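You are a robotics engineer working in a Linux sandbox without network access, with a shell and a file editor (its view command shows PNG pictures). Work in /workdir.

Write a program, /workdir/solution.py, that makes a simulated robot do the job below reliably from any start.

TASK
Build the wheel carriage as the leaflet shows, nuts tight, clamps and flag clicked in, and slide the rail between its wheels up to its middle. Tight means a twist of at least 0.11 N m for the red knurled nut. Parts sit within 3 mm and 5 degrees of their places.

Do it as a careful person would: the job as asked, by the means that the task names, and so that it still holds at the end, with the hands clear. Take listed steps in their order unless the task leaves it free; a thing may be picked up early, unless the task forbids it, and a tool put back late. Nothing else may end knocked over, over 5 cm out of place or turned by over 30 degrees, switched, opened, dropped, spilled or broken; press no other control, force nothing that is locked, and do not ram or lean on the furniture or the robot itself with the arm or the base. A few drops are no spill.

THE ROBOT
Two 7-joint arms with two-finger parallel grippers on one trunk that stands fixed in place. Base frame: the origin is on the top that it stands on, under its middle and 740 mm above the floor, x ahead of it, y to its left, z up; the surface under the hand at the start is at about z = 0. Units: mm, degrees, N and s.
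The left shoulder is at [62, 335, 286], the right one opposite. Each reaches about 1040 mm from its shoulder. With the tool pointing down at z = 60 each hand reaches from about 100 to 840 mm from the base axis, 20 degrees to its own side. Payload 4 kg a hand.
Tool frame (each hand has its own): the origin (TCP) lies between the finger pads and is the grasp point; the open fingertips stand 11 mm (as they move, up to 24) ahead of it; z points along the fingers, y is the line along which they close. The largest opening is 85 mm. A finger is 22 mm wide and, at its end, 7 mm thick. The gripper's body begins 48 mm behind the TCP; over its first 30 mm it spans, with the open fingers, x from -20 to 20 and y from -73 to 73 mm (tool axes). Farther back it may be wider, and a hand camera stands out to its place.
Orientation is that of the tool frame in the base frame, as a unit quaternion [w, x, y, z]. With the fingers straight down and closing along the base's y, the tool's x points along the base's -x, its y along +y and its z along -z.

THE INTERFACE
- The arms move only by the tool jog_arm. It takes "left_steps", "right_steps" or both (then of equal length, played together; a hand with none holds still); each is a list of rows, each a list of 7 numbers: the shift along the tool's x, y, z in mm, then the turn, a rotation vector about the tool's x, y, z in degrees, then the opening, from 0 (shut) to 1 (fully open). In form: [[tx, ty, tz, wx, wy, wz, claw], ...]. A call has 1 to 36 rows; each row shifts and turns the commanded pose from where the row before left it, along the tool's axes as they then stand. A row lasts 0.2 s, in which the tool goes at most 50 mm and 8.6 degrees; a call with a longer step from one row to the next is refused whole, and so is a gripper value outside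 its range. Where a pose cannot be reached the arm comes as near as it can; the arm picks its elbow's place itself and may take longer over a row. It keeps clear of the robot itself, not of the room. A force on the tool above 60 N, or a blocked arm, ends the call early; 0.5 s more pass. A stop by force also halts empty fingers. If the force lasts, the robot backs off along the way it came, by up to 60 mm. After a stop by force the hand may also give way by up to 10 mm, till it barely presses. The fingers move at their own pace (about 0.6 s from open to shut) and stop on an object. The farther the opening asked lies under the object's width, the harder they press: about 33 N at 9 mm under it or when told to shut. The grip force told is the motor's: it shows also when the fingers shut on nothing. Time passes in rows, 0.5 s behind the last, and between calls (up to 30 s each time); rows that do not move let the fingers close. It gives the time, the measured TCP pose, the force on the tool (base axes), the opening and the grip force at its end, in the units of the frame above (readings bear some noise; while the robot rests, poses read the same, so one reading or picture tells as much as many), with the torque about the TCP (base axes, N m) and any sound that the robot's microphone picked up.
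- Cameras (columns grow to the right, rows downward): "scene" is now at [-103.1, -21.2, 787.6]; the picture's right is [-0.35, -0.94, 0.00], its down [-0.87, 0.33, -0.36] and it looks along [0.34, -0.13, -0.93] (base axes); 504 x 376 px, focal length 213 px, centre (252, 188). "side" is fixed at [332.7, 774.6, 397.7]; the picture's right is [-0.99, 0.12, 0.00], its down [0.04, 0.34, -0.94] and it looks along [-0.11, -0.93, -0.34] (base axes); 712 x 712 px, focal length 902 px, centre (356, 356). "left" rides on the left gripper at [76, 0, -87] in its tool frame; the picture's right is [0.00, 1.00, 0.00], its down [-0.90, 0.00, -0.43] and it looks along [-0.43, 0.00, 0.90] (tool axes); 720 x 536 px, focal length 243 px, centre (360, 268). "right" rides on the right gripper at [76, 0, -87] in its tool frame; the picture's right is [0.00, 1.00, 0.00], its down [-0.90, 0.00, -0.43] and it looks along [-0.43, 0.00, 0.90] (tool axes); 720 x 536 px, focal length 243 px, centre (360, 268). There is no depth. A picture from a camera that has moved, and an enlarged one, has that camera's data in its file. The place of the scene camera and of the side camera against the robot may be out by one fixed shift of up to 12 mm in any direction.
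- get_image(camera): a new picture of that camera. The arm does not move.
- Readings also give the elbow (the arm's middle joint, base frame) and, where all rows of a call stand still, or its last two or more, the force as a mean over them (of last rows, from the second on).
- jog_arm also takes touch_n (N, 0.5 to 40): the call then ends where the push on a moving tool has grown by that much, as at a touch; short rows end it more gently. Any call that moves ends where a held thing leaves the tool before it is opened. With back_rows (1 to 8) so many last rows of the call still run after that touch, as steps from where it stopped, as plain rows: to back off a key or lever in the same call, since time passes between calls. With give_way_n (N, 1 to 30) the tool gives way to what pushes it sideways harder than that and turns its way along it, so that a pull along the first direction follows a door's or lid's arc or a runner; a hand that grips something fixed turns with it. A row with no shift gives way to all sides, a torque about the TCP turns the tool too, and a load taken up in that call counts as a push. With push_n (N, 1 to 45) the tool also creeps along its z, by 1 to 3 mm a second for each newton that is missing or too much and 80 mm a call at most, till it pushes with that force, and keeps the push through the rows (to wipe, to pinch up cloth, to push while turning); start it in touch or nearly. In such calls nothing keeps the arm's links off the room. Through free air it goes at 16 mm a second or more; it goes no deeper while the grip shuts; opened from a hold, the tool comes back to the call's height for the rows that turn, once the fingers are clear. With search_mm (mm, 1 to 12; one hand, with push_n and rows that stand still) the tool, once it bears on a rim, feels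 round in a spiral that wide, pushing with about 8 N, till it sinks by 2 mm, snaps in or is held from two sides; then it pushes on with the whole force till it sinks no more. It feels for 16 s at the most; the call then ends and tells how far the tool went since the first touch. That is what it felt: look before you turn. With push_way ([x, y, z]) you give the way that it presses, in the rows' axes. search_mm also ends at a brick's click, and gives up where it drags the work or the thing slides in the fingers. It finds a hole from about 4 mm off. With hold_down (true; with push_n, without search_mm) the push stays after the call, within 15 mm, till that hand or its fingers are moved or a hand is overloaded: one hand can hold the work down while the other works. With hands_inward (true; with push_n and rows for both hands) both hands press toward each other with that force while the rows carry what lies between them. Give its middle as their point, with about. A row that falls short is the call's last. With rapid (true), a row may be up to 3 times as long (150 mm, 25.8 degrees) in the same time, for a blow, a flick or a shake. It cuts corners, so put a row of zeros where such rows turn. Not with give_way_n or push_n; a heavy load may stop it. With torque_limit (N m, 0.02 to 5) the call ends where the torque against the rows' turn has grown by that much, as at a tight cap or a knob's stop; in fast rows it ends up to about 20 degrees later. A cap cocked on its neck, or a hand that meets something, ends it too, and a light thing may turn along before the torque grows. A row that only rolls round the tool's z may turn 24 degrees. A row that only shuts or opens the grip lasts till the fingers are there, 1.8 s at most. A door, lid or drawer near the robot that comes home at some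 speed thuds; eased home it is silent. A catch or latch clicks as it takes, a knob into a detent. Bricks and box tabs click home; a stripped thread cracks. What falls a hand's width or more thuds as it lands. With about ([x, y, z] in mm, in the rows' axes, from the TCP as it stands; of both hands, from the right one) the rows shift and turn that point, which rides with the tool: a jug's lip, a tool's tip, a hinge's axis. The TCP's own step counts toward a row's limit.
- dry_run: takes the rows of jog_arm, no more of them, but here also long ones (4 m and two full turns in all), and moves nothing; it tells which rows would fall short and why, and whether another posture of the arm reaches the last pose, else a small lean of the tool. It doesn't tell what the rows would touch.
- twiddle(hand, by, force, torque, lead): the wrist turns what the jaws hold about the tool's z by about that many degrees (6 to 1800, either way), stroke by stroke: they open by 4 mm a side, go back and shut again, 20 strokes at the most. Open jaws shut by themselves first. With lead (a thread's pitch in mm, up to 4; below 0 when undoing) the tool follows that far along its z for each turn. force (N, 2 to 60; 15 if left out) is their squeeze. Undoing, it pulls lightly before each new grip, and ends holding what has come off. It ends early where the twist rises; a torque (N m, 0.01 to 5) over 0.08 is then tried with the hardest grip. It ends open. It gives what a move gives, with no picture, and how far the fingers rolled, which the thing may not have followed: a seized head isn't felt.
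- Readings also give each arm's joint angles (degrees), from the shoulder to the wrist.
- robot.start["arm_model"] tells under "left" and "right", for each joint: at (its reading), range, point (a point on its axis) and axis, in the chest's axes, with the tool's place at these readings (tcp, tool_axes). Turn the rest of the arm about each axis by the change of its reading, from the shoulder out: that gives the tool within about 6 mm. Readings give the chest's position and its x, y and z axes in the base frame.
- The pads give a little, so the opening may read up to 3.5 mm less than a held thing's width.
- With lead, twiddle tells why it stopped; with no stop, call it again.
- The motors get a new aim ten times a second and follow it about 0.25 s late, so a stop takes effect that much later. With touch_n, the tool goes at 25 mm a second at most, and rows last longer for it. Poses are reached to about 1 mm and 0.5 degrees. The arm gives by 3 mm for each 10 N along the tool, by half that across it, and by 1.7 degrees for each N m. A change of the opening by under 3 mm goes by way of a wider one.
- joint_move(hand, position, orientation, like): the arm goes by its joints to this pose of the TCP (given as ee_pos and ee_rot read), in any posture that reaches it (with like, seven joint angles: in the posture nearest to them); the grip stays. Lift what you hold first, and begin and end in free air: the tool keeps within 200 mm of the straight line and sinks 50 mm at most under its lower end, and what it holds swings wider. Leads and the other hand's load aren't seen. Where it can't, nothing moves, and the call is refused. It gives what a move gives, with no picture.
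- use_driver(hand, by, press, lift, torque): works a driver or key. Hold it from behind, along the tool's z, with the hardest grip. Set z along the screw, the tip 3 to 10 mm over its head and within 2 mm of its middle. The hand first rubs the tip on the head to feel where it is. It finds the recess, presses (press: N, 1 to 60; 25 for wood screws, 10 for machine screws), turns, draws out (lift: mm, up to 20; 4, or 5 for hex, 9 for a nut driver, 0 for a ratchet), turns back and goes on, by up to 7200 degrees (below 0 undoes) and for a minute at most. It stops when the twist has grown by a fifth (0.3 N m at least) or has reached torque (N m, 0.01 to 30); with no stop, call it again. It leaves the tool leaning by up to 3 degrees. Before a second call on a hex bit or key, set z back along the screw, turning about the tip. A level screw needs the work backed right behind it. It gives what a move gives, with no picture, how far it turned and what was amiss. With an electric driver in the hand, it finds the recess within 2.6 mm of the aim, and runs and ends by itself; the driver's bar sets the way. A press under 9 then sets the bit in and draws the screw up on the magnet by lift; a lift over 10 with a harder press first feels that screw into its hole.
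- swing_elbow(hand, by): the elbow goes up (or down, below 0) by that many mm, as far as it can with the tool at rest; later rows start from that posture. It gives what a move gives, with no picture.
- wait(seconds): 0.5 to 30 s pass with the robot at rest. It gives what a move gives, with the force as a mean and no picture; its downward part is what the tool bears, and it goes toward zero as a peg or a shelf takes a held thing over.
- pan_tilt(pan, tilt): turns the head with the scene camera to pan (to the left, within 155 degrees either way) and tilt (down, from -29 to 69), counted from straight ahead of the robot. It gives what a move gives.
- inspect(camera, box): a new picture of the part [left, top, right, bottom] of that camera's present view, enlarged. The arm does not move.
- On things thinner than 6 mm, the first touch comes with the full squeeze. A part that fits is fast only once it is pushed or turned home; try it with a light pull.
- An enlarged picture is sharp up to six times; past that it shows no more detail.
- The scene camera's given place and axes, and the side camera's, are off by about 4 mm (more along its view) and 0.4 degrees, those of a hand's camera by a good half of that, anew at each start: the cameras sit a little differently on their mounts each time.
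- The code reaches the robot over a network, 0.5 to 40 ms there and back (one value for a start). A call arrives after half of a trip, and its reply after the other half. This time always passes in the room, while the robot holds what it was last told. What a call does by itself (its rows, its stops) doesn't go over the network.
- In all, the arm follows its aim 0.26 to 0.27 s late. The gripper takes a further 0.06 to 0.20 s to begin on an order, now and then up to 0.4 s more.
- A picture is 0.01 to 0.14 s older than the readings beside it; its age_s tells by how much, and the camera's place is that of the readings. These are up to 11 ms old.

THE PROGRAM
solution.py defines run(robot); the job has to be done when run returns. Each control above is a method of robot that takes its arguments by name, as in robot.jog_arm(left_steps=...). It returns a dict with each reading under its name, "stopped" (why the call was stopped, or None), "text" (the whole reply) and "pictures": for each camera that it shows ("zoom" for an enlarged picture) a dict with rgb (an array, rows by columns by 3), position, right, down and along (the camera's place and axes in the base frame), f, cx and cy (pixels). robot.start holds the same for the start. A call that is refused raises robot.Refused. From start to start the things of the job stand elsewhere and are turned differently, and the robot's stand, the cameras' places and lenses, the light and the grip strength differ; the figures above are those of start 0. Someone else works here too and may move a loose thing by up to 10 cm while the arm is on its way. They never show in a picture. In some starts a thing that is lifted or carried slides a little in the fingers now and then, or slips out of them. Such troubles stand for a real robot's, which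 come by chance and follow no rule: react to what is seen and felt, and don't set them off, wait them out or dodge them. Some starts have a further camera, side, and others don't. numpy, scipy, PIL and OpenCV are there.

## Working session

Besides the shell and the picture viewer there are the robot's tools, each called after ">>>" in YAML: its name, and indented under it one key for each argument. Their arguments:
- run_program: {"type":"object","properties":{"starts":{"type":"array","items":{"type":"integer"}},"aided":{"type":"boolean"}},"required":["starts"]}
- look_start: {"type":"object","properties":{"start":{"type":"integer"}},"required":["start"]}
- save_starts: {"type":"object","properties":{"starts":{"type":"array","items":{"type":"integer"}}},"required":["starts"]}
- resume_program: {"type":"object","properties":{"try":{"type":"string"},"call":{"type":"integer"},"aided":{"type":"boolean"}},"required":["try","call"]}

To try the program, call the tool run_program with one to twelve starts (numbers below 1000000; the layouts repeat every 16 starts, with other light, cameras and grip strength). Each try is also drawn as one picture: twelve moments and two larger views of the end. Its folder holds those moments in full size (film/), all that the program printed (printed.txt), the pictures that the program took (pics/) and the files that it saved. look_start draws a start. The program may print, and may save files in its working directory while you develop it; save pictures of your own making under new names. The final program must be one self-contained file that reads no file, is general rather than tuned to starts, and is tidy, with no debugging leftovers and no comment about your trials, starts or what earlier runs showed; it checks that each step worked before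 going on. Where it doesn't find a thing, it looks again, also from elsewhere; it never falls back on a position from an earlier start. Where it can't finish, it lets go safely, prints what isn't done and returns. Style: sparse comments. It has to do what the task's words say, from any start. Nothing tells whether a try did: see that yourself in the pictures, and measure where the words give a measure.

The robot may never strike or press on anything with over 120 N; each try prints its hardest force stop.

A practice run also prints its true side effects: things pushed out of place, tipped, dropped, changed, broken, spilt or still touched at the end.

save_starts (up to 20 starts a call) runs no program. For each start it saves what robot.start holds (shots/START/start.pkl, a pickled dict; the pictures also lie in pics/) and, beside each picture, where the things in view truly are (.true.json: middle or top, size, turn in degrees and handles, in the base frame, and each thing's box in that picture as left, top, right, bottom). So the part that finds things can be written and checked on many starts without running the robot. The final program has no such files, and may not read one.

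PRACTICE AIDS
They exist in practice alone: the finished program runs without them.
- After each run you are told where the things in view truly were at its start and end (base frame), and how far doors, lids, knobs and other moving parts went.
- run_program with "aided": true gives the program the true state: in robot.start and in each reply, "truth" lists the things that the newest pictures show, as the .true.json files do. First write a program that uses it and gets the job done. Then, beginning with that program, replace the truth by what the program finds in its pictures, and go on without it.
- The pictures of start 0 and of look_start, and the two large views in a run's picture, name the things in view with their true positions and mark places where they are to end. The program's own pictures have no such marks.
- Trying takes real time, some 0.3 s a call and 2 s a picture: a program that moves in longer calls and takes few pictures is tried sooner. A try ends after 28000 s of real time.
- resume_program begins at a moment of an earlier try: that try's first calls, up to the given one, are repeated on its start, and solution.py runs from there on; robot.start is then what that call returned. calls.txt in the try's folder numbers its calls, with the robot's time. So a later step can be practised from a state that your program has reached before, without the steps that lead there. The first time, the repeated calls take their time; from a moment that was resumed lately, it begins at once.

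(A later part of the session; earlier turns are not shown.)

View /workdir/v/a.png

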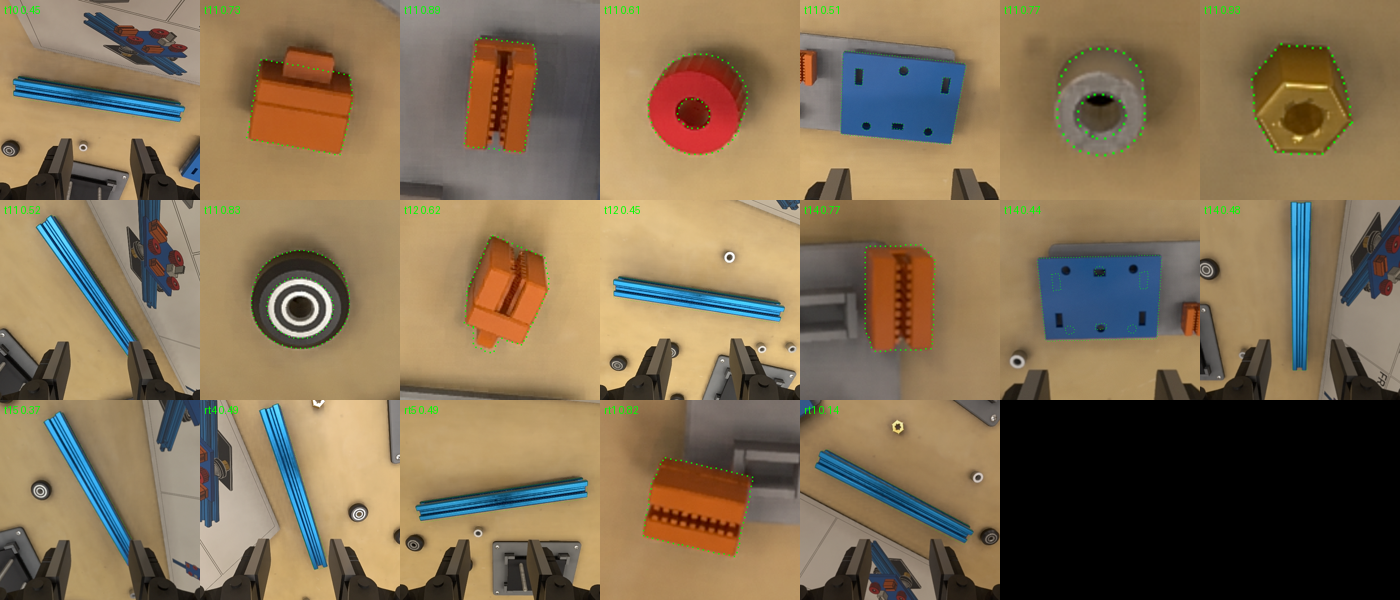

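```bash
cd /workdir; wc dev/*.py; cat dev/p1_core.py dev/p2_arm.py
```

```text
   14    35   752 dev/armz.py
   36    83  1879 dev/base0.py
   14   114   986 dev/dbg.py
   31   181  2077 dev/fake.py
   72   181  4182 dev/fit0.py
   32   151  1510 dev/h.py
   48   274  2291 dev/log.py
   18    73  1130 dev/m1.py
   27    45  1716 dev/m2.py
  303  1469 11616 dev/p1_core.py
  233  1377 11319 dev/p2_arm.py
   92   648  4651 dev/p3_room.py
  174  1273  9256 dev/p4_things.py
  207  1241 10375 dev/p5_cell.py
    8    57   650 dev/t9.py
   19    63  1397 dev/t_c.py
   14    77   840 dev/t_cal.py
   12    60   839 dev/t_cal2.py
    6    13   467 dev/t_f.py
   32   122  1591 dev/t_ik.py
   19    72  1409 dev/t_loc.py
   17    97  1119 dev/t_plan.py
    6    50   592 dev/t_scene.py
   29   110  1857 dev/t_spot.py
   13    44   731 dev/t_v.py
   25    59  1258 dev/tools.py
   15    91   773 dev/x0.py
   37   182  2184 dev/x1.py
   39   191  2411 dev/x2.py
   30   137  1770 dev/x3.py
   41   207  3043 dev/x4.py
   29   207  2035 dev/x5.py
 1692  8984 88706 total
"""Builds the wheel carriage shown on the leaflet and slides the rail in.

Poses are 4x4 matrices in the base frame. Lengths are in mm, angles in degrees.
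"""
import functools
import itertools

import cv2
import numpy as np
from scipy.ndimage import gaussian_filter1d, map_coordinates
from scipy.optimize import least_squares
from scipy.spatial.transform import Rotation


class Trouble(Exception):
    """A step went wrong; it may be tried again."""


# ---------------------------------------------------------------- geometry

UP = np.array([0.0, 0.0, 1.0])
inv = np.linalg.inv
norm = np.linalg.norm


def unit(v):
    return np.asarray(v, float) / max(norm(v), 1e-9)


def wrap(angle, period=360.0):
    return (angle + period / 2) % period - period / 2


def bearing(v):
    return np.degrees(np.arctan2(v[1], v[0]))


def heading(angle):
    return np.array([np.cos(np.radians(angle)), np.sin(np.radians(angle)), 0.0])


def angle_between(a, b):
    return np.degrees(np.arccos(np.clip(unit(a) @ unit(b), -1, 1)))


def shift(x=0.0, y=0.0, z=0.0):
    T = np.eye(4)
    T[:3, 3] = x, y, z
    return T


def turn(x=0.0, y=0.0, z=0.0):
    T = np.eye(4)
    T[:3, :3] = cv2.Rodrigues(np.radians(np.array([x, y, z], float)))[0]
    return T


def rotvec(T):
    return np.degrees(Rotation.from_matrix(T[:3, :3]).as_rotvec())


def level(x, y, z, yaw):
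    return shift(x, y, z) @ turn(z=yaw)


def moved(T, points):
    return np.asarray(points, float) @ T[:3, :3].T + T[:3, 3]


def at(T, position):
    T = T.copy()
    T[:3, 3] = position
    return T


def raised(T, by):
    return shift(z=by) @ T


def swing_to(a, b):
    """The least turn that takes direction a to direction b."""
    axis = np.cross(a, b)
    if norm(axis) < 1e-6:
        axis = np.cross(a, [0.6, 0.8, 0.0])
    return turn(*unit(axis) * angle_between(a, b))


def downward(position, yaw, lean=0.0):
    """Tool pointing down, its camera towards yaw; a lean above 0 tips the wrist to the camera's side."""
    return level(*position, yaw) @ turn(y=lean) @ turn(x=180)


def disc(radius, z, corners=32, centre=(0, 0), phase=0.0):
    a = np.radians(phase) + np.arange(corners) * 2 * np.pi / corners
    return np.stack([centre[0] + radius * np.cos(a), centre[1] + radius * np.sin(a), np.full(corners, float(z))], 1)


def oblong(length, width, z, radius=0.0, centre=(0, 0)):
    points = []
    for k, (sx, sy) in enumerate([(1, 1), (-1, 1), (-1, -1), (1, -1)]):
        middle = np.array([centre[0] + sx * (length / 2 - radius), centre[1] + sy * (width / 2 - radius), z])
        points += [middle + radius * heading(90 * k + a) for a in np.linspace(0, 90, 4 if radius else 1)]
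    return np.array(points)


def block(length, width, low, high, radius=0.0, centre=(0, 0)):
    return np.vstack([oblong(length, width, z, radius, centre) for z in (low, high)])


def lathe(*profile, **options):
    return np.vstack([disc(radius, z, **options) for radius, z in profile])


# ---------------------------------------------------------------- pictures

MOUNT = shift(75.7, 0, -87.2) @ turn(y=-25.5) @ turn(z=90)
HAND_PICTURE, HAND_FOCUS = np.array([720, 536]), 243.4


class View:
    """A picture and its camera; error is how the camera really sits on its mount."""

    def __init__(self, picture, error=None):
        self.rgb, self.f = picture["rgb"], picture["f"]
        self.centre = np.array([picture["cx"], picture["cy"]], float)
        u, _, vt = np.linalg.svd(np.stack([picture[k] for k in ("right", "down", "along")], 1))
        self.told = shift(*picture["position"])
        self.told[:3, :3] = u @ vt
        self.tool = self.told @ inv(MOUNT)
        self.covers, self.maps, self.bench = [], {}, None
        self.correct(np.zeros(6) if error is None else error)

    def correct(self, error):
        self.camera = self.told @ shift(*error[:3]) @ turn(*error[3:])
        self.eye = self.camera[:3, 3]

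    def project(self, points):
        p = (np.asarray(points, float) - self.eye) @ self.camera[:3, :3]
        return self.centre + self.f * p[..., :2] / np.maximum(p[..., 2:], 1.0)

    def onto(self, pixels, z):
        """Where the rays through these pixels meet the level z."""
        xy = (np.asarray(pixels, float) - self.centre) / self.f
        ray = np.concatenate([xy, np.ones_like(xy[..., :1])], -1) @ self.camera[:3, :3].T
        return self.eye + ray * (z - self.eye[2]) / np.minimum(ray[..., 2:], -1e-3)

    def pixels_per_mm(self, point):
        return self.f / max((point - self.eye) @ self.camera[:3, 2], 1.0)

    def inside(self, pixels, margin=0):
        size = np.array(self.rgb.shape[1::-1])
        return np.all((pixels > margin) & (pixels < size - margin), -1)

    def cue(self, name):
        """A map that is high on things of the named look."""
        if name not in self.maps:
            r, g, b = np.moveaxis(self.rgb.astype(np.float32) + 6, 2, 0)
            total = r + g + b
            self.maps[name] = {
                "grey": lambda: np.log(b / r),
                "light": lambda: np.log(total),
                "dark": lambda: -np.log(total),
                "blue": lambda: 2 * (b - r) / total,
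                "red": lambda: 2 * (r - g) / total,
                "brass": lambda: np.log(g / b),
            }[name]()
        return self.maps[name]

    def hidden(self, covers=()):
        """The pixels that the fingers or these bodies take up."""
        image = np.zeros(self.rgb.shape[:2], np.uint8)
        for cover in [*self.covers, *covers]:
            if ((cover - self.eye) @ self.camera[:3, 2]).max() > 0:
                paint(image, self.project(cover))
        return cv2.dilate(image, np.ones((5, 5))) > 0

    def likeness(self, kind):
        """From 0 to 1, how much each pixel looks like a kind of part."""
        if "tint" not in self.maps:
            self.maps["tint"] = np.moveaxis(tints(cv2.GaussianBlur(self.rgb, (0, 0), 0.9)) - self.bench, 2, 0)
        if kind not in self.maps:
            self.maps[kind] = np.float32(kind.looks(*self.maps["tint"]) * ~self.hidden())
        return self.maps[kind]

    def flat(self, frame, half, step):
        """Redness, yellowness and lightness on a grid in a frame's level, and where the picture shows it."""
        u, v = np.meshgrid(*(np.arange(-round(h / step), round(h / step) + 1) * step for h in half))
        pixels = self.project(moved(frame, np.stack([u, v, 0 * u], -1))).astype(np.float32) - 0.5
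        rgb = cv2.GaussianBlur(self.rgb, (0, 0), max(0.4 * step * self.pixels_per_mm(frame[:3, 3]), 0.5))
        shown = cv2.remap(np.uint8(~self.hidden()), pixels, None, cv2.INTER_NEAREST) > 0
        return tints(cv2.remap(rgb, pixels, None, cv2.INTER_LINEAR)), shown


def paint(image, pixels):
    """Fills the convex hull of the pixels with ones."""
    return cv2.fillConvexPoly(image, np.int32(16 * np.clip(pixels[hull(pixels)] - 0.5, -2e4, 2e4)), 1, shift=4)


def tints(rgb):
    r, g, b = np.moveaxis(np.log(rgb.astype(np.float32) + 6), -1, 0)
    return np.stack([r - g, g - b, (r + g + b) / 3], -1)


def bench_tint(tint):
    """The tint of the bare bench among these."""
    tint = tint.reshape(-1, 3)
    wood = (abs(tint[:, 0] - 0.25) < 0.25) & (abs(tint[:, 1] - 0.62) < 0.3) & (tint[:, 2] > 3.8)
    return np.median(tint[wood] if wood.any() else tint, 0)


def sample(image, pixels):
    return map_coordinates(image, [pixels[..., 1] - 0.5, pixels[..., 0] - 0.5], order=1, mode="nearest")


def hull(pixels):
    return cv2.convexHull(pixels.astype(np.float32), returnPoints=False).ravel()


def depth_inside(polygon, pixels):
    """How far pixels lie inside a convex polygon."""
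    edge = np.roll(polygon, -1, 0) - polygon
    inward = np.stack([-edge[:, 1], edge[:, 0]], 1) / np.maximum(norm(edge, axis=1), 1e-9)[:, None]
    return np.min(pixels @ inward.T - np.sum(polygon * inward, 1), -1)


def outline(view, T, solids, covers=(), spacing=4.0):
    """Points (in the thing's frame) and picture normals along the visible outline of convex solids."""
    seen = [view.project(moved(T, s)) for s in solids]
    corners = [hull(p) for p in seen]
    polygons = [p[c] for p, c in zip(seen, corners)]
    fronts = [p[hull(p)] for p in (view.project(c) for c in [*covers, *view.covers])]
    points, normals = [], []
    for k, (solid, a) in enumerate(zip(solids, corners)):
        b = np.roll(a, -1)
        edge = seen[k][b] - seen[k][a]
        length = np.maximum(norm(edge, axis=1), 1e-9)
        along = np.r_[0, np.cumsum(length)]
        s = np.arange(spacing / 2, along[-1], max(spacing, along[-1] / 400))
        i = np.searchsorted(along, s) - 1
        t = ((s - along[i]) / length[i])[:, None]
        pixels = seen[k][a[i]] + t * edge[i]
        keep = view.inside(pixels, 3)
        for polygon in polygons[:k] + polygons[k + 1:]:
            keep &= depth_inside(polygon, pixels) < -0.5
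        for polygon in fronts:
            keep &= depth_inside(polygon, pixels) < -4
        points.append((solid[a[i]] * (1 - t) + solid[b[i]] * t)[keep])
        normals.append((edge[i, ::-1] * [1, -1] / length[i, None])[keep])
    return np.vstack(points), np.vstack(normals)


def find_edges(view, cue, pixels, normals, reach):
    """The strongest fall of the cue near each pixel, along its normal. Without a cue any change counts."""
    s = np.arange(-reach - 2, reach + 2.01, 0.5)
    across = normals[:, ::-1] * [1, -1]
    where = pixels[:, None, None] + s[:, None, None] * normals[:, None, None] + np.arange(-2, 3)[:, None] * across[:, None, None]

    def fall(name):
        return -2 * gaussian_filter1d(sample(view.cue(name), where).mean(2), 1.8, axis=1, order=1)

    slope = fall(cue) if cue else np.hypot(fall("light"), fall("grey"))
    k = np.argmax((slope * np.exp(-0.5 * (s / reach) ** 2))[:, 4:-4], 1) + 4
    before, peak, after = (slope[np.arange(len(k)), k + d] for d in (-1, 0, 1))
    offset = np.clip(0.5 * (before - after) / np.minimum(before - 2 * peak + after, -1e-9), -1, 1)
    return pixels + normals * (s[k] + offset / 2)[:, None], peak


def fit_edges(views, shape, pose_of, x, reaches, prior=None, covers=(), adjust=None):
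    """Refines x so that the shape, a list of (solids, cue) at pose_of(x), lies on the pictures' edges.

    Gives x and the share of the outline that lies on an edge. Reaches are in mm.
    """
    x = np.array(x, float)
    share = 0.0
    for reach in reaches:
        if adjust:
            adjust(x)
        T, matches, total = pose_of(x), [], 0
        for view in views:
            scale = view.pixels_per_mm(T[:3, 3])
            for solids, cue in shape:
                points, normals = outline(view, T, solids, covers)
                total += len(points)
                if len(points):
                    found, strength = find_edges(view, cue, view.project(moved(T, points)), normals, max(reach * scale, 2.0))
                    keep = strength > 0.012
                    matches.append((view, points[keep], normals[keep], found[keep], scale))
        if sum(len(m[1]) for m in matches) < 12:
            return x, 0.0

        def misses(v):
            if adjust:
                adjust(v)
            pose = pose_of(v)
            return np.concatenate([np.sum((view.project(moved(pose, p)) - found) * n, 1) / scale
                                   for view, p, n, found, scale in matches])

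        for _ in range(3):
            weight = 1 / np.sqrt(1 + (misses(x) / max(0.1, reach / 4)) ** 2)
            x = least_squares(lambda v: np.r_[misses(v) * weight, prior(v) if prior else []], x, max_nfev=4).x
        share = np.sum(abs(misses(x)) < 0.3) / total
    return x, share


# ---------------------------------------------------------------- arms

UPPER_ARM, FOREARM, WRIST = 420.8, 314.4, 309.5
FULL_OPENING = 85.0


def tip_length(opening):
    """How far the fingertips stand ahead of the TCP."""
    return np.interp(opening, [0, 18, 24, 40, 58, 68, 85], [24.3, 24.3, 23.9, 22.6, 19.5, 17.1, 11.0])


def hand_boxes(opening):
    """One half of the hand: x, y and z ranges in the tool frame, and the berth that each box is given."""
    w, t = opening / 2, tip_length(opening)
    return [((-11, 11), (w, w + 7), (t - 38, t), 0),
            ((-8, 8), (w + 7, w + 13), (t - 38, t - 6), 0),
            ((-14, 14), (w, w + 24), (t - 49, t - 38), 2),
            ((-19, 19), (max(w - 10, 0), min(w + 36, 70)), (-48, t - 49), 2),
            ((-20, 20), (0, min(w + 46, 72)), (-90, -48), 3),
            ((-36, 36), (0, 36), (-140, -90), 4),
            ((-53, -28), (0, 18), (-120, -80), 4),
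            ((38, 102), (0, 16), (-125, -83), 4),
            ((0, 92), (0, 42), (-205, -155), 6),
            ((-40, 40), (0, 40), (-350, -140), 10)]


@functools.lru_cache(None)
def hand_shape(opening):
    """Points on the hand's surface in the tool frame, with their berths as a fourth column."""
    points = []
    for *ranges, berth in hand_boxes(opening):
        grid = np.array(list(itertools.product(*(np.linspace(a, b, int((b - a) / (5 + 4 * berth)) + 2) for a, b in ranges))))
        outer = np.isclose(grid[:, :, None], ranges).any((1, 2)) & (grid[:, 1] > 0)
        points.append(np.c_[grid[outer], np.full(outer.sum(), berth)])
    half = np.vstack(points)
    return np.vstack([half, half * [1, -1, 1, 1]])


def swing_and_yaw(T):
    swing = swing_to(-UP, T[:3, 2])
    return rotvec(swing), bearing(swing[:3, :3].T @ T[:3, 0])


class Arm:
    def __init__(self, robot, side):
        self.robot, self.side = robot, side
        self.sign = 1 if side == "left" else -1
        self.model = {key: np.array(value) for key, value in robot.start["arm_model"][side].items()}
        self.chest = shift(*robot.start["chest position"])
        self.shoulder = moved(self.chest, [*self.model["point"][0, :2], self.model["point"][1, 2]])
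        self.camera_error = np.zeros(6)
        self.bench = self.carriage = None
        self.parked = False
        self.opening = FULL_OPENING
        self.note(robot.start)
        self.lose_aim()

    def note(self, reply):
        self.reply = reply
        w, x, y, z = reply[self.side + "_ee_rot"]
        self.pose = shift(*reply[self.side + "_ee_pos"]) @ turn(*np.degrees(Rotation.from_quat([x, y, z, w]).as_rotvec()))
        self.force = np.array(reply[self.side + "_ft_force"])
        self.torque = np.array(reply[self.side + "_torque"])
        self.width = reply[self.side + "_grip_width"]
        self.joints = np.array(reply[self.side + "_joint angles"])
        return reply

    def lose_aim(self):
        """The commanded pose is known only from the readings; doubt is its variance in x, y, z and turn."""
        self.aim, self.doubt = self.pose, np.full(4, 4.0)

    def reach(self, T):
        return T[:3, 3] - WRIST * T[:3, 2] - self.shoulder

    def posture(self, T):
        """Joint angles with the elbow up, and how far (mm or degrees) they keep from their limits."""
        reach = self.reach(T)
        distance, azimuth = norm(reach), bearing(reach)
        elbow = np.arccos(np.clip((distance ** 2 - UPPER_ARM ** 2 - FOREARM ** 2) / (2 * UPPER_ARM * FOREARM), -1, 1))
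        lift = np.degrees(np.arctan2(norm(reach[:2]), reach[2]) - np.arctan2(FOREARM * np.sin(elbow), UPPER_ARM + FOREARM * np.cos(elbow)))
        W = (turn(z=azimuth) @ turn(y=lift + np.degrees(elbow))).T @ T @ turn(z=180)
        j5, j6, j7 = bearing(W[:2, 2]), angle_between(W[:3, 2], UP), bearing([-W[2, 0], W[2, 1]])
        if abs(j5) > 120:
            j5, j6, j7 = wrap(j5 + 180), -j6, wrap(j7 + 180)
        joints = np.array([-self.sign * azimuth, lift, 0.0, np.degrees(elbow), self.sign * j5, j6, self.sign * j7])
        return joints, min(distance - 246, 725 - distance, 113 - abs(j6), 165 - abs(j7))

    def chain(self, joints):
        """A point on each joint's axis, the axes, and the tool's pose."""
        T, points, axes = self.chest, [], []
        for point, axis, angle in zip(self.model["point"], self.model["axis"], joints - self.model["at"]):
            points.append(moved(T, point))
            axes.append(T[:3, :3] @ axis)
            step = turn(*axis * angle)
            T = T @ at(step, point - step[:3, :3] @ point)
        tool = shift(*self.model["tcp"])
        tool[:3, :3] = self.model["tool_axes"].T
        return np.array(points), np.array(axes), T @ tool

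    def track(self, joints, goal):
        """The joint angles after a row to goal; the arm gets there with the least motion of its joints."""
        for _ in range(2):
            points, axes, T = self.chain(joints)
            jacobian = np.vstack([np.cross(axes, T[:3, 3] - points).T / 1000, axes.T])
            miss = np.r_[np.degrees(goal[:3, 3] - T[:3, 3]) / 1000, rotvec(goal @ inv(T))]
            joints = joints + jacobian.T @ np.linalg.solve(jacobian @ jacobian.T + 1e-5 * np.eye(6), miss)
        return joints

    def leeway(self, joints):
        low, high = self.model["range"].T
        return np.minimum(joints - low, high - joints).min()

    def sag(self, joints):
        """How far the elbow is from its highest place."""
        points, _, tool = self.chain(joints)
        return norm(points[3] - self.chain(self.posture(tool)[0])[0][3])

    def links(self, joints):
        """The upper arm and the forearm as points with berths."""
        points = self.chain(joints)[0]
        line = np.vstack([np.linspace(points[1], points[3], 5)[1:], np.linspace(points[3], points[5], 4)[1:]])
        return np.c_[line, np.full(len(line), 55)]

    def swing_elbow(self):
        self.note(self.robot.swing_elbow(hand=self.side, by=200))

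    def within_reach(self, T):
        """The pose, shifted on its level till the wrist is neither too near the shoulder nor too far."""
        reach = self.reach(T)
        near, far = (np.sqrt(max(d ** 2 - reach[2] ** 2, 0)) for d in (250, 722))
        radius = norm(reach[:2])
        return shift(*heading(bearing(reach)) * (np.clip(radius, max(near, 150), max(far, 150)) - radius)) @ T

    def rows(self, poses):
        rows, last = [], self.aim
        for T in poses:
            step = inv(last) @ T
            rows.append([float(v) for v in (*step[:3, 3], *rotvec(step), np.clip(self.opening / FULL_OPENING, 0, 1))])
            last = T
        return {self.side + "_steps": rows}

    def can_follow(self, poses):
        some = poses[::-(len(poses) // 36 + 1)][::-1]
        return "would fall short" not in self.robot.dry_run(**self.rows(some))["text"]

    def follow(self, poses, still=0, **options):
        """Plays one row a pose, then some still rows. Gives the reason of a stop, or None."""
        poses = list(poses) or [self.aim]
        poses += [poses[-1]] * still
        for k in range(0, len(poses), 36):
            part, start = poses[k:k + 36], self.aim
            self.note(self.robot.jog_arm(**self.rows(part), **options))
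            stopped = self.reply["stopped"] or ("out of reach" if "out of reach" in self.reply["text"] else None)
            self.aim = part[-1]
            if stopped and "row's line" in stopped:
                way = unit(part[-1][:3, 3] - start[:3, 3])
                self.aim = at(self.aim, start[:3, 3] + way * (way @ (self.pose[:3, 3] - start[:3, 3])))
                self.doubt[:3] += way ** 2
            elif stopped or set(options) - {"touch_n"}:
                self.lose_aim()
            if stopped:
                return stopped
        return None

    def steps(self, start, goal, pace=40.0, turning=7.5):
        rotation = rotvec(inv(start) @ goal)
        way = goal[:3, 3] - start[:3, 3]
        n = int(np.ceil(max(norm(way) / pace, norm(rotation) / turning, 1)))
        return [at(start @ turn(*rotation * k / n), start[:3, 3] + way * k / n) for k in range(1, n + 1)]

    def line(self, goal, pace=30.0, still=0, **options):
        return self.follow(self.steps(self.aim, goal, pace), still, **options)

    def settle(self):
        """At rest in free air: lets the reading correct what is believed of the commanded pose."""
        off = np.r_[self.pose[:3, 3] - self.aim[:3, 3], 0]
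        twist = rotvec(inv(self.aim) @ self.pose)
        off[3] = 2 * norm(twist)
        self.doubt += 0.01 + 0.5 * (abs(off) > 2)
        gain = self.doubt / (self.doubt + 0.3)
        self.doubt *= 1 - gain
        self.aim = at(self.aim @ turn(*twist * gain[3]), self.aim[:3, 3] + (off * gain)[:3])

    def grip(self, opening, still=1):
        self.opening = opening
        self.follow([self.aim], still)
        return self.width

    def jump(self, T):
        """Goes by the joints to a pose, with the elbow up."""
        x, y, z, w = Rotation.from_matrix(T[:3, :3]).as_quat()
        try:
            self.note(self.robot.joint_move(hand=self.side, position=T[:3, 3].tolist(), orientation=[w, x, y, z],
                                            like=self.posture(T)[0].tolist()))
        except self.robot.Refused:
            return False
        self.lose_aim()
        if not self.reply["stopped"]:
            self.aim, self.doubt = T, np.full(4, 0.2)
        return not self.reply["stopped"]

    def sweep(self, start, goal, pace=36.0):
        """Poses from start to goal that keep the wrist within reach and the last joint off its stop."""
        (swing_a, yaw_a), (swing_b, yaw_b) = swing_and_yaw(start), swing_and_yaw(goal)
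        azimuth_a, azimuth_b = bearing(self.reach(start)), bearing(self.reach(goal))
        turning = wrap(yaw_b - azimuth_b) - wrap(yaw_a - azimuth_a) + wrap(azimuth_b - azimuth_a)
        way = goal[:3, 3] - start[:3, 3]
        n = int(np.ceil(max(norm(way) / pace, (abs(turning) + norm(swing_b - swing_a)) / 7.5, 1)))
        poses = [start]
        for t in np.arange(1, n + 1) / n:
            T = turn(*(swing_a + (swing_b - swing_a) * t)) @ downward([0, 0, 0], yaw_a + turning * t)
            T = at(T, start[:3, 3] + way * t)
            poses += self.steps(poses[-1], self.within_reach(T) if t < 1 else T, 48, 8.4)
        return poses[1:]

    def picture(self, box=None):
        if box is None:
            view = View(self.robot.get_image(camera=self.side)["pictures"][self.side], self.camera_error)
        else:
            view = View(self.robot.inspect(camera=self.side, box=[int(v) for v in box])["pictures"]["zoom"], self.camera_error)
        for *ranges, _ in hand_boxes(max(self.width, 0))[:5]:
            view.covers += [moved(view.tool, np.array(list(itertools.product(*ranges))) * [1, s, 1]) for s in (1, -1)]
        view.bench = self.bench
        return view

    def look(self, point, span):
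        """A picture that is enlarged round a point till it is about span mm high."""
        p = moved(inv(self.pose @ MOUNT @ shift(*self.camera_error[:3])), point)
        scale = HAND_FOCUS / p[2]
        size = HAND_PICTURE / np.clip(HAND_PICTURE[1] / (span * scale), 1.2, 6)
        corner = np.clip(HAND_PICTURE / 2 + p[:2] * scale - size / 2, 0, HAND_PICTURE - size)
        return self.picture([*corner, *(corner + size)])
```

```bash
cd /workdir; cat dev/p3_room.py dev/p4_things.py
```

```text
# ---------------------------------------------------------------- the room

BOLTS = np.array([[0, -20.9], [22, 20.9], [-22, 20.9]])
BOLT_TIP = 64.0
JIG_BASE = block(123.4, 99.3, 1.8, 5.2, 4)
FAR = 40.0


class Solid:
    """A prism with round corners; its pose is that of the middle of its foot."""

    def __init__(self, pose, length, width, height, radius=0.0, berth=0.0):
        self.inverse, self.height, self.radius, self.berth = inv(pose), height, radius, berth
        self.core = np.array([length, width]) / 2 - radius
        self.corners = moved(pose, block(length, width, 0, height, radius))
        self.low, self.high = self.corners.min(0) - FAR - berth, self.corners.max(0) + FAR + berth

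    def gap(self, points, steep=1.0):
        p = moved(self.inverse, points)
        q = abs(p[..., :2]) - self.core
        side = norm(np.maximum(q, 0), axis=-1) + np.minimum(q.max(-1), 0) - self.radius
        return np.maximum(side, steep * (abs(p[..., 2] - self.height / 2) - self.height / 2)) - self.berth


def post(pose, radius, height, berth=0.0):
    return Solid(pose, 2 * radius, 2 * radius, height, radius, berth)


def gaps(solids, poses, shape, steep=1.0):
    """How far a shape stays from the solids and the bench at each pose. Gaps in height count steep times."""
    poses = np.array(poses)
    points = shape[:, :3] @ poses[:, :3, :3].transpose(0, 2, 1) + poses[:, None, :3, 3]
    gap = points[..., 2] * steep
    low, high = (points - shape[:, 3:]).min(1), (points + shape[:, 3:]).max(1)
    for solid in solids:
        near = np.all((high > solid.low) & (low < solid.high), 1)
        if near.any():
            gap[near] = np.minimum(gap[near], solid.gap(points[near], steep))
    return np.minimum((gap - shape[:, 3]).min(1), FAR)


def trunk(arms):
    """The robot's mast and the columns of its arms."""
    return [post(shift(), 55, 45, 2), post(shift(), 42, 85, 4), Solid(shift(-18, 0, 80), 206, 54, 30, 0, 8),
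            post(shift(-10, 0, 106) @ turn(y=-14.7), 18, 330, 15), post(shift(-100, 0, 400), 40, 450, 15),
            *(post(shift(*arm.shoulder[:2]), 52, 350, 12) for arm in arms)]


def stencil(length, width, yaw, step, size):
    return paint(np.zeros((size, size), np.float32), moved(turn(z=yaw), oblong(length, width, 0))[:, :2] / step + size / 2)


def find_jig(view, around, half, step):
    """The jig is a grey oblong with bare bench round it. Its y axis points away from the robot."""
    tint, shown = view.flat(shift(*around, 5), half, step)
    bench = bench_tint(tint[shown])
    grey = np.float32(shown & (tint[..., 1] < 0.5 * bench[1]) & (tint[..., 0] < bench[0]) & (tint[..., 2] < bench[2] - 0.1))
    wood = np.float32(~shown | (tint[..., 1] > 0.65 * bench[1]) & (tint[..., 2] > bench[2] - 0.7))
    size, best = int(120 / step) * 2 + 1, (0.0, None)
    for yaw in np.arange(-180, 0, step):
        inner = stencil(120, 96, yaw, step, size)
        ring = stencil(160, 136, yaw, step, size) - stencil(126, 102, yaw, step, size)
        score = cv2.filter2D(grey, -1, inner / inner.sum()) * cv2.filter2D(wood, -1, ring / ring.sum())
        _, top, _, cell = cv2.minMaxLoc(score)
        if top > best[0]:
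            best = top, level(*(around + (np.array(cell) - np.array(score.shape[::-1]) // 2) * step), 0, yaw)
    return best[1] if best[0] > 0.7 else None


def bench_edge(view, jig, distance, half, length):
    """The middle of a straight edge beyond the jig where the bench gives way to something pale."""
    step, best = 2.0, (0.0, None)
    for yaw in np.arange(-12, 12.1, 0.75):
        frame = jig @ level(0, distance, 0, yaw)
        tint, shown = view.flat(frame, half, step)
        limit = 0.65 * bench_tint(tint[shown])[1]
        pale, wood = np.float32(shown & (tint[..., 1] < limit) & (tint[..., 0] > -0.05)), np.float32(tint[..., 1] >= limit)
        edge = (np.roll(pale, -1, 0) + np.roll(pale, -5, 0)) * (np.roll(wood, 1, 0) + np.roll(wood, 4, 0)) / 4
        edge[:6] = edge[-6:] = 0
        _, top, _, cell = cv2.minMaxLoc(cv2.blur(edge, (int(length / step), 1), borderType=cv2.BORDER_CONSTANT))
        if top > best[0]:
            best = top, frame @ shift(*(np.array(cell) - np.array(edge.shape[::-1]) // 2) * step)
    return best[1] if best[0] * length > 150 else None


def find_furniture(view, jig):
    """The leaflet on its stand and the wall behind it."""
    foot, wall = bench_edge(view, jig, 230, (440, 90), 420), bench_edge(view, jig, 430, (800, 100), 1600)
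    if foot is None or wall is None:
        return None
    return [Solid(foot @ turn(x=-31) @ shift(y=100), 440, 200, 325, 0, 4), Solid(wall @ shift(y=100), 4000, 200, 1500, 0, 10)]

# ---------------------------------------------------------------- the parts

def ramp(x, low, high):
    return np.clip((x - low) / (high - low), 0, 1)


class Kind:
    """A kind of part, in a frame at the middle of its underside.

    solids: convex bodies; cue: what shows their outline; marks: outlines on its top, each with its cue.
    looks: from a pixel's tint against the bench's to its likeness. period: after what turn it is the same; 0 if round.
    grips: (direction across the closing line, width, low and high end of the face, lowest place of the fingertips).
    tumbles: the other ways in which it can lie.
    """

    def __init__(self, name, solids, cue, looks, period, grips, marks=(), tumbles=()):
        self.name, self.solids, self.cue, self.looks, self.period = name, solids, cue, looks, period
        self.grips, self.marks = grips, list(marks)
        corners = np.vstack(solids)
        self.size = np.ptp(corners, axis=0)
        self.middle = self.size[2] / 2 * UP
        self.radius = norm(corners[:, :2], axis=1).max()
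        self.skin = np.unique(np.round(np.vstack([corners * [t, 1, 1] for t in (1, 0.7, 0.35, 0)]) / 2), axis=0) * 2
        self.rests = [(self.resting(shift()), period)] + [(self.resting(T), 360) for T in tumbles]

    def resting(self, T):
        T = T @ shift(*-self.middle)
        return raised(T, -moved(T, np.vstack(self.solids))[:, 2].min())


def pale(r, y, light):
    return ramp(-y, 0.08, 0.2) * (abs(r) < 0.35)


def ivory(r, y, light):
    """Lighter or warmer than the grey tray."""
    return ramp(y + 0.25 * np.maximum(light + 0.15, 0), -0.35, -0.3) * ramp(-y, 0.09, 0.15) * ramp(light, -0.9, -0.5) * (abs(r) < 0.3)


def blue(r, y, light):
    return ramp(-r, 0.3, 0.45) * ramp(-y, 0.5, 0.6)


def bore(radius, z):
    return [([disc(radius, z)], "dark")]


SIDE, END, HEAD = turn(y=90), turn(x=90), turn(x=180)
PEG_PLACES = {"sensor flag": [(0, 18.56)], "belt clamp": [(29, -14), (-29, -14)]}
SLOTS = [oblong(7.9, 4.2, 6, centre=(0, 18.56)), *(oblong(5.1, 11.1, 6, centre=c) for c in PEG_PLACES["belt clamp"])]

SPACER = Kind("round spacer", [lathe((5.5, 0), (5.8, 0.3), (5.8, 9.7), (5.5, 10))], "grey", pale, 0,
              [(0, 11.7, 0, 10, 1.2)], bore(3.2, 10), [SIDE])
HEX = Kind("hex spacer", [lathe((6.9, 0), (6.9, 9.7), (6.5, 10), corners=6, phase=30)], "brass",
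           lambda r, y, light: ramp(y - r, 0.1, 0.2) * (r < 0.3), 60, [(90, 12, 0, 10, 1.2)], tumbles=[SIDE])
WHEEL = Kind("guide wheel", [lathe((9.7, 0), (12, 2.3), (12, 7.7), (9.7, 10))], "dark",
             lambda r, y, light: np.maximum(ramp(-light, 0.5, 0.8) * (abs(r) < 0.35), pale(r, y, light)), 0,
             [(0, 24, 2, 8, 1.2)], [([disc(8, 10)], "light")], [SIDE])
NUT = Kind("red knurled nut", [lathe((8.9, 4), (8.9, 11.7), (8.6, 12)), lathe((5, 0), (5, 4))], "red",
           lambda r, y, light: ramp(r, 0.3, 0.5) * (y < -0.1), 0, [(0, 18, 4, 12, 3)], bore(3.1, 12), [SIDE])
CLAMP = Kind("belt clamp", [block(13, 20, 6, 20, 0.6), block(4.6, 10.6, 0, 6)], "red",
             lambda r, y, light: ramp(r, 0.25, 0.4) * (y > -0.05), 180,
             [(0, 20, 6, 20, 10), (0, 20, 6, 20, 13), (90, 13, 6, 20, 10), (90, 13, 6, 20, 13)], tumbles=[SIDE, END, HEAD])
FLAG = Kind("sensor flag", [block(14, 12, 6, 17, 0.6), block(12, 2, 17, 30), block(7.4, 3.7, 0, 6)], None, ivory, 180,
            [(0, 12, 6, 17, 8.5), (90, 14, 6, 17, 8.5)], tumbles=[SIDE, END])
PLATE = Kind("top plate", [block(80, 58, 0, 6, 1)], "blue", blue, 360, [(0, 58, 0, 6, -2), (180, 58, 0, 6, -2)],
             [([*(disc(3.14, 6, centre=b) for b in BOLTS), *SLOTS], "dark")])
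RAIL = Kind("slotted rail", [block(200, 20, 0, 20, 1)], "blue", blue, 180, [(0, 20, 0, 20, 2)])
KINDS = [RAIL, PLATE, WHEEL, NUT, CLAMP, HEX, FLAG, SPACER]


class Thing:
    """A loose part. While it is held, hold is the tool's pose in its frame."""

    def __init__(self, kind, pose):
        self.kind, self.pose, self.hold = kind, pose, None

    @property
    def middle(self):
        return moved(self.pose, self.kind.middle)

    @property
    def tilt(self):
        return angle_between(self.pose[:3, 2], UP)

    @property
    def solid(self):
        size = self.kind.size
        return Solid(self.pose, *size, radius=0 if self.kind.period > 60 else min(size[:2]) / 2, berth=1)


def match(view, kind, near, floors, reach):
    """Scores the ways in which a part could rest within reach of a point. Gives unlike (score, pose), the best first."""
    extent = norm(kind.size)
    per_mm = min(45 / extent + 0.5, view.pixels_per_mm(near))
    shrink = per_mm / view.pixels_per_mm(near)
    half, slack, rim = int(0.8 * extent * per_mm) + 6, int(reach * per_mm) + 1, 2 * int(1.5 * per_mm + 0.5) + 1
    corner = view.project(near) * shrink - half - slack
    window = cv2.warpAffine(cv2.GaussianBlur(view.likeness(kind), (0, 0), 0.4 / shrink),
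                            np.c_[shrink * np.eye(2), (shrink - 1) / 2 - corner], (2 * (half + slack),) * 2)
    if kind.period <= 60:
        window = cv2.morphologyEx(window, cv2.MORPH_CLOSE, cv2.getStructuringElement(cv2.MORPH_ELLIPSE, (int(4 * per_mm) * 2 + 1,) * 2))
    found = []
    for floor, (number, (rest, period)) in itertools.product(floors, enumerate(kind.rests)):
        height = floor + moved(rest, kind.middle)[2]
        start = view.onto(view.project(near), height)
        for yaw in np.arange(0, period or 1, min(12, 400 / extent)):
            T = level(*start[:2], floor, yaw) @ rest
            inner = np.zeros((2 * half,) * 2, np.float32)
            for solid in kind.solids:
                paint(inner, view.project(moved(T, solid)) * shrink - corner - slack)
            ring = cv2.dilate(inner, np.ones((rim, rim))) - inner
            _, score, _, cell = cv2.minMaxLoc(cv2.matchTemplate(window, inner / inner.sum() - 0.7 * ring / ring.sum(), cv2.TM_CCORR))
            there = view.onto(view.project(start) + (np.array(cell) - slack) / shrink, height)
            found.append((score + 0.08 * (number == 0), shift(*there - start) @ T, (floor, number), yaw, period or 1))
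    best = []
    for one in sorted(found, key=lambda one: -one[0]):
        if all(one[2] != other[2] or abs(wrap(one[3] - other[3], one[4])) > 25 for other in best):
            best.append(one)
    return [one[:2] for one in best if one[0] > best[0][0] - 0.12][:4]


def spot(view, kinds, covers, floors):
    """The parts that a picture shows whole. floors(kind, point) gives the levels on which one may rest."""
    hidden, found = view.hidden(covers), []
    hidden[[0, -1]] = hidden[:, [0, -1]] = True
    for kind in kinds:
        mask = np.uint8(view.likeness(kind) > 0.5)
        mask = cv2.morphologyEx(mask, cv2.MORPH_OPEN, np.ones((3, 3) if kind is not FLAG else (5, 5)))
        mask = cv2.morphologyEx(mask, cv2.MORPH_CLOSE, np.ones((7, 7)))
        for contour in cv2.findContours(mask, cv2.RETR_EXTERNAL, cv2.CHAIN_APPROX_NONE)[0]:
            rim = contour[:, 0]
            near = view.onto((rim.min(0) + rim.max(0) + 1) / 2, kind.middle[2])
            area = cv2.contourArea(contour) / view.pixels_per_mm(near) ** 2 / np.prod(np.sort(kind.size)[1:])
            if 0.2 < area < 3 and hidden[rim[:, 1], rim[:, 0]].mean() < 0.03 and norm(near - view.eye) < 600:
                ways = match(view, kind, near, floors(kind, near), 6)
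                score, pose = max(ways, key=lambda way: way[0] + (kind.period <= 60 and way[1][2, 2] > 0.9))
                if score > 0.55:
                    found.append((score + 0.3 * (kind is WHEEL and score > 0.75) - 0.1 * (kind is FLAG), Thing(kind, pose)))
    things = []
    for _, thing in sorted(found, key=lambda one: -one[0]):
        if all(norm((thing.middle - other.middle)[:2]) > 11 for other in things):
            things.append(thing)
    return things


def refine(views, kind, pose, doubt, axes=None, reaches=(2.5, 1.2, 0.5)):
    """Fits a part's pose to the pictures. doubt: how far it may be out along and about the given axes."""
    frame = at(shift() if axes is None else axes, moved(pose, kind.middle))
    free, rest = np.flatnonzero(doubt), inv(frame) @ pose

    def pose_of(x):
        step = np.zeros(6)
        step[free] = x
        return frame @ shift(*step[:3]) @ turn(*step[3:]) @ rest

    facing = all(angle_between(view.eye - frame[:3, 3], pose[:3, 2]) < 65 for view in views)
    x, share = fit_edges(views, [(kind.solids, kind.cue)] + kind.marks * facing, pose_of, np.zeros(len(free)), reaches,
                         lambda x: 0.4 * x / np.array(doubt)[free])
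    return share, pose_of(x)


def locate(views, kind, near, floors, reach=25):
    """The pose of a part near a point and the share of its outline that fits. With several views it may lie askew."""
    loose, fits = len(views) > 1, [(0.0, 0.0, None)]
    for view in views:
        for score, pose in match(view, kind, near, floors, reach):
            if score > 0.45:
                spins = kind.period or pose[2, 2] < 0.5
                doubt = [3, 3, 2 * loose, 5 * loose, 5 * loose, 10 * bool(spins)]
                share, pose = refine(views, kind, pose, doubt, reaches=(3 + kind.radius / 30, 2, 1, 0.5))
                fits.append((share + score, share, pose))
    return max(fits, key=lambda fit: fit[0])[1:]
```

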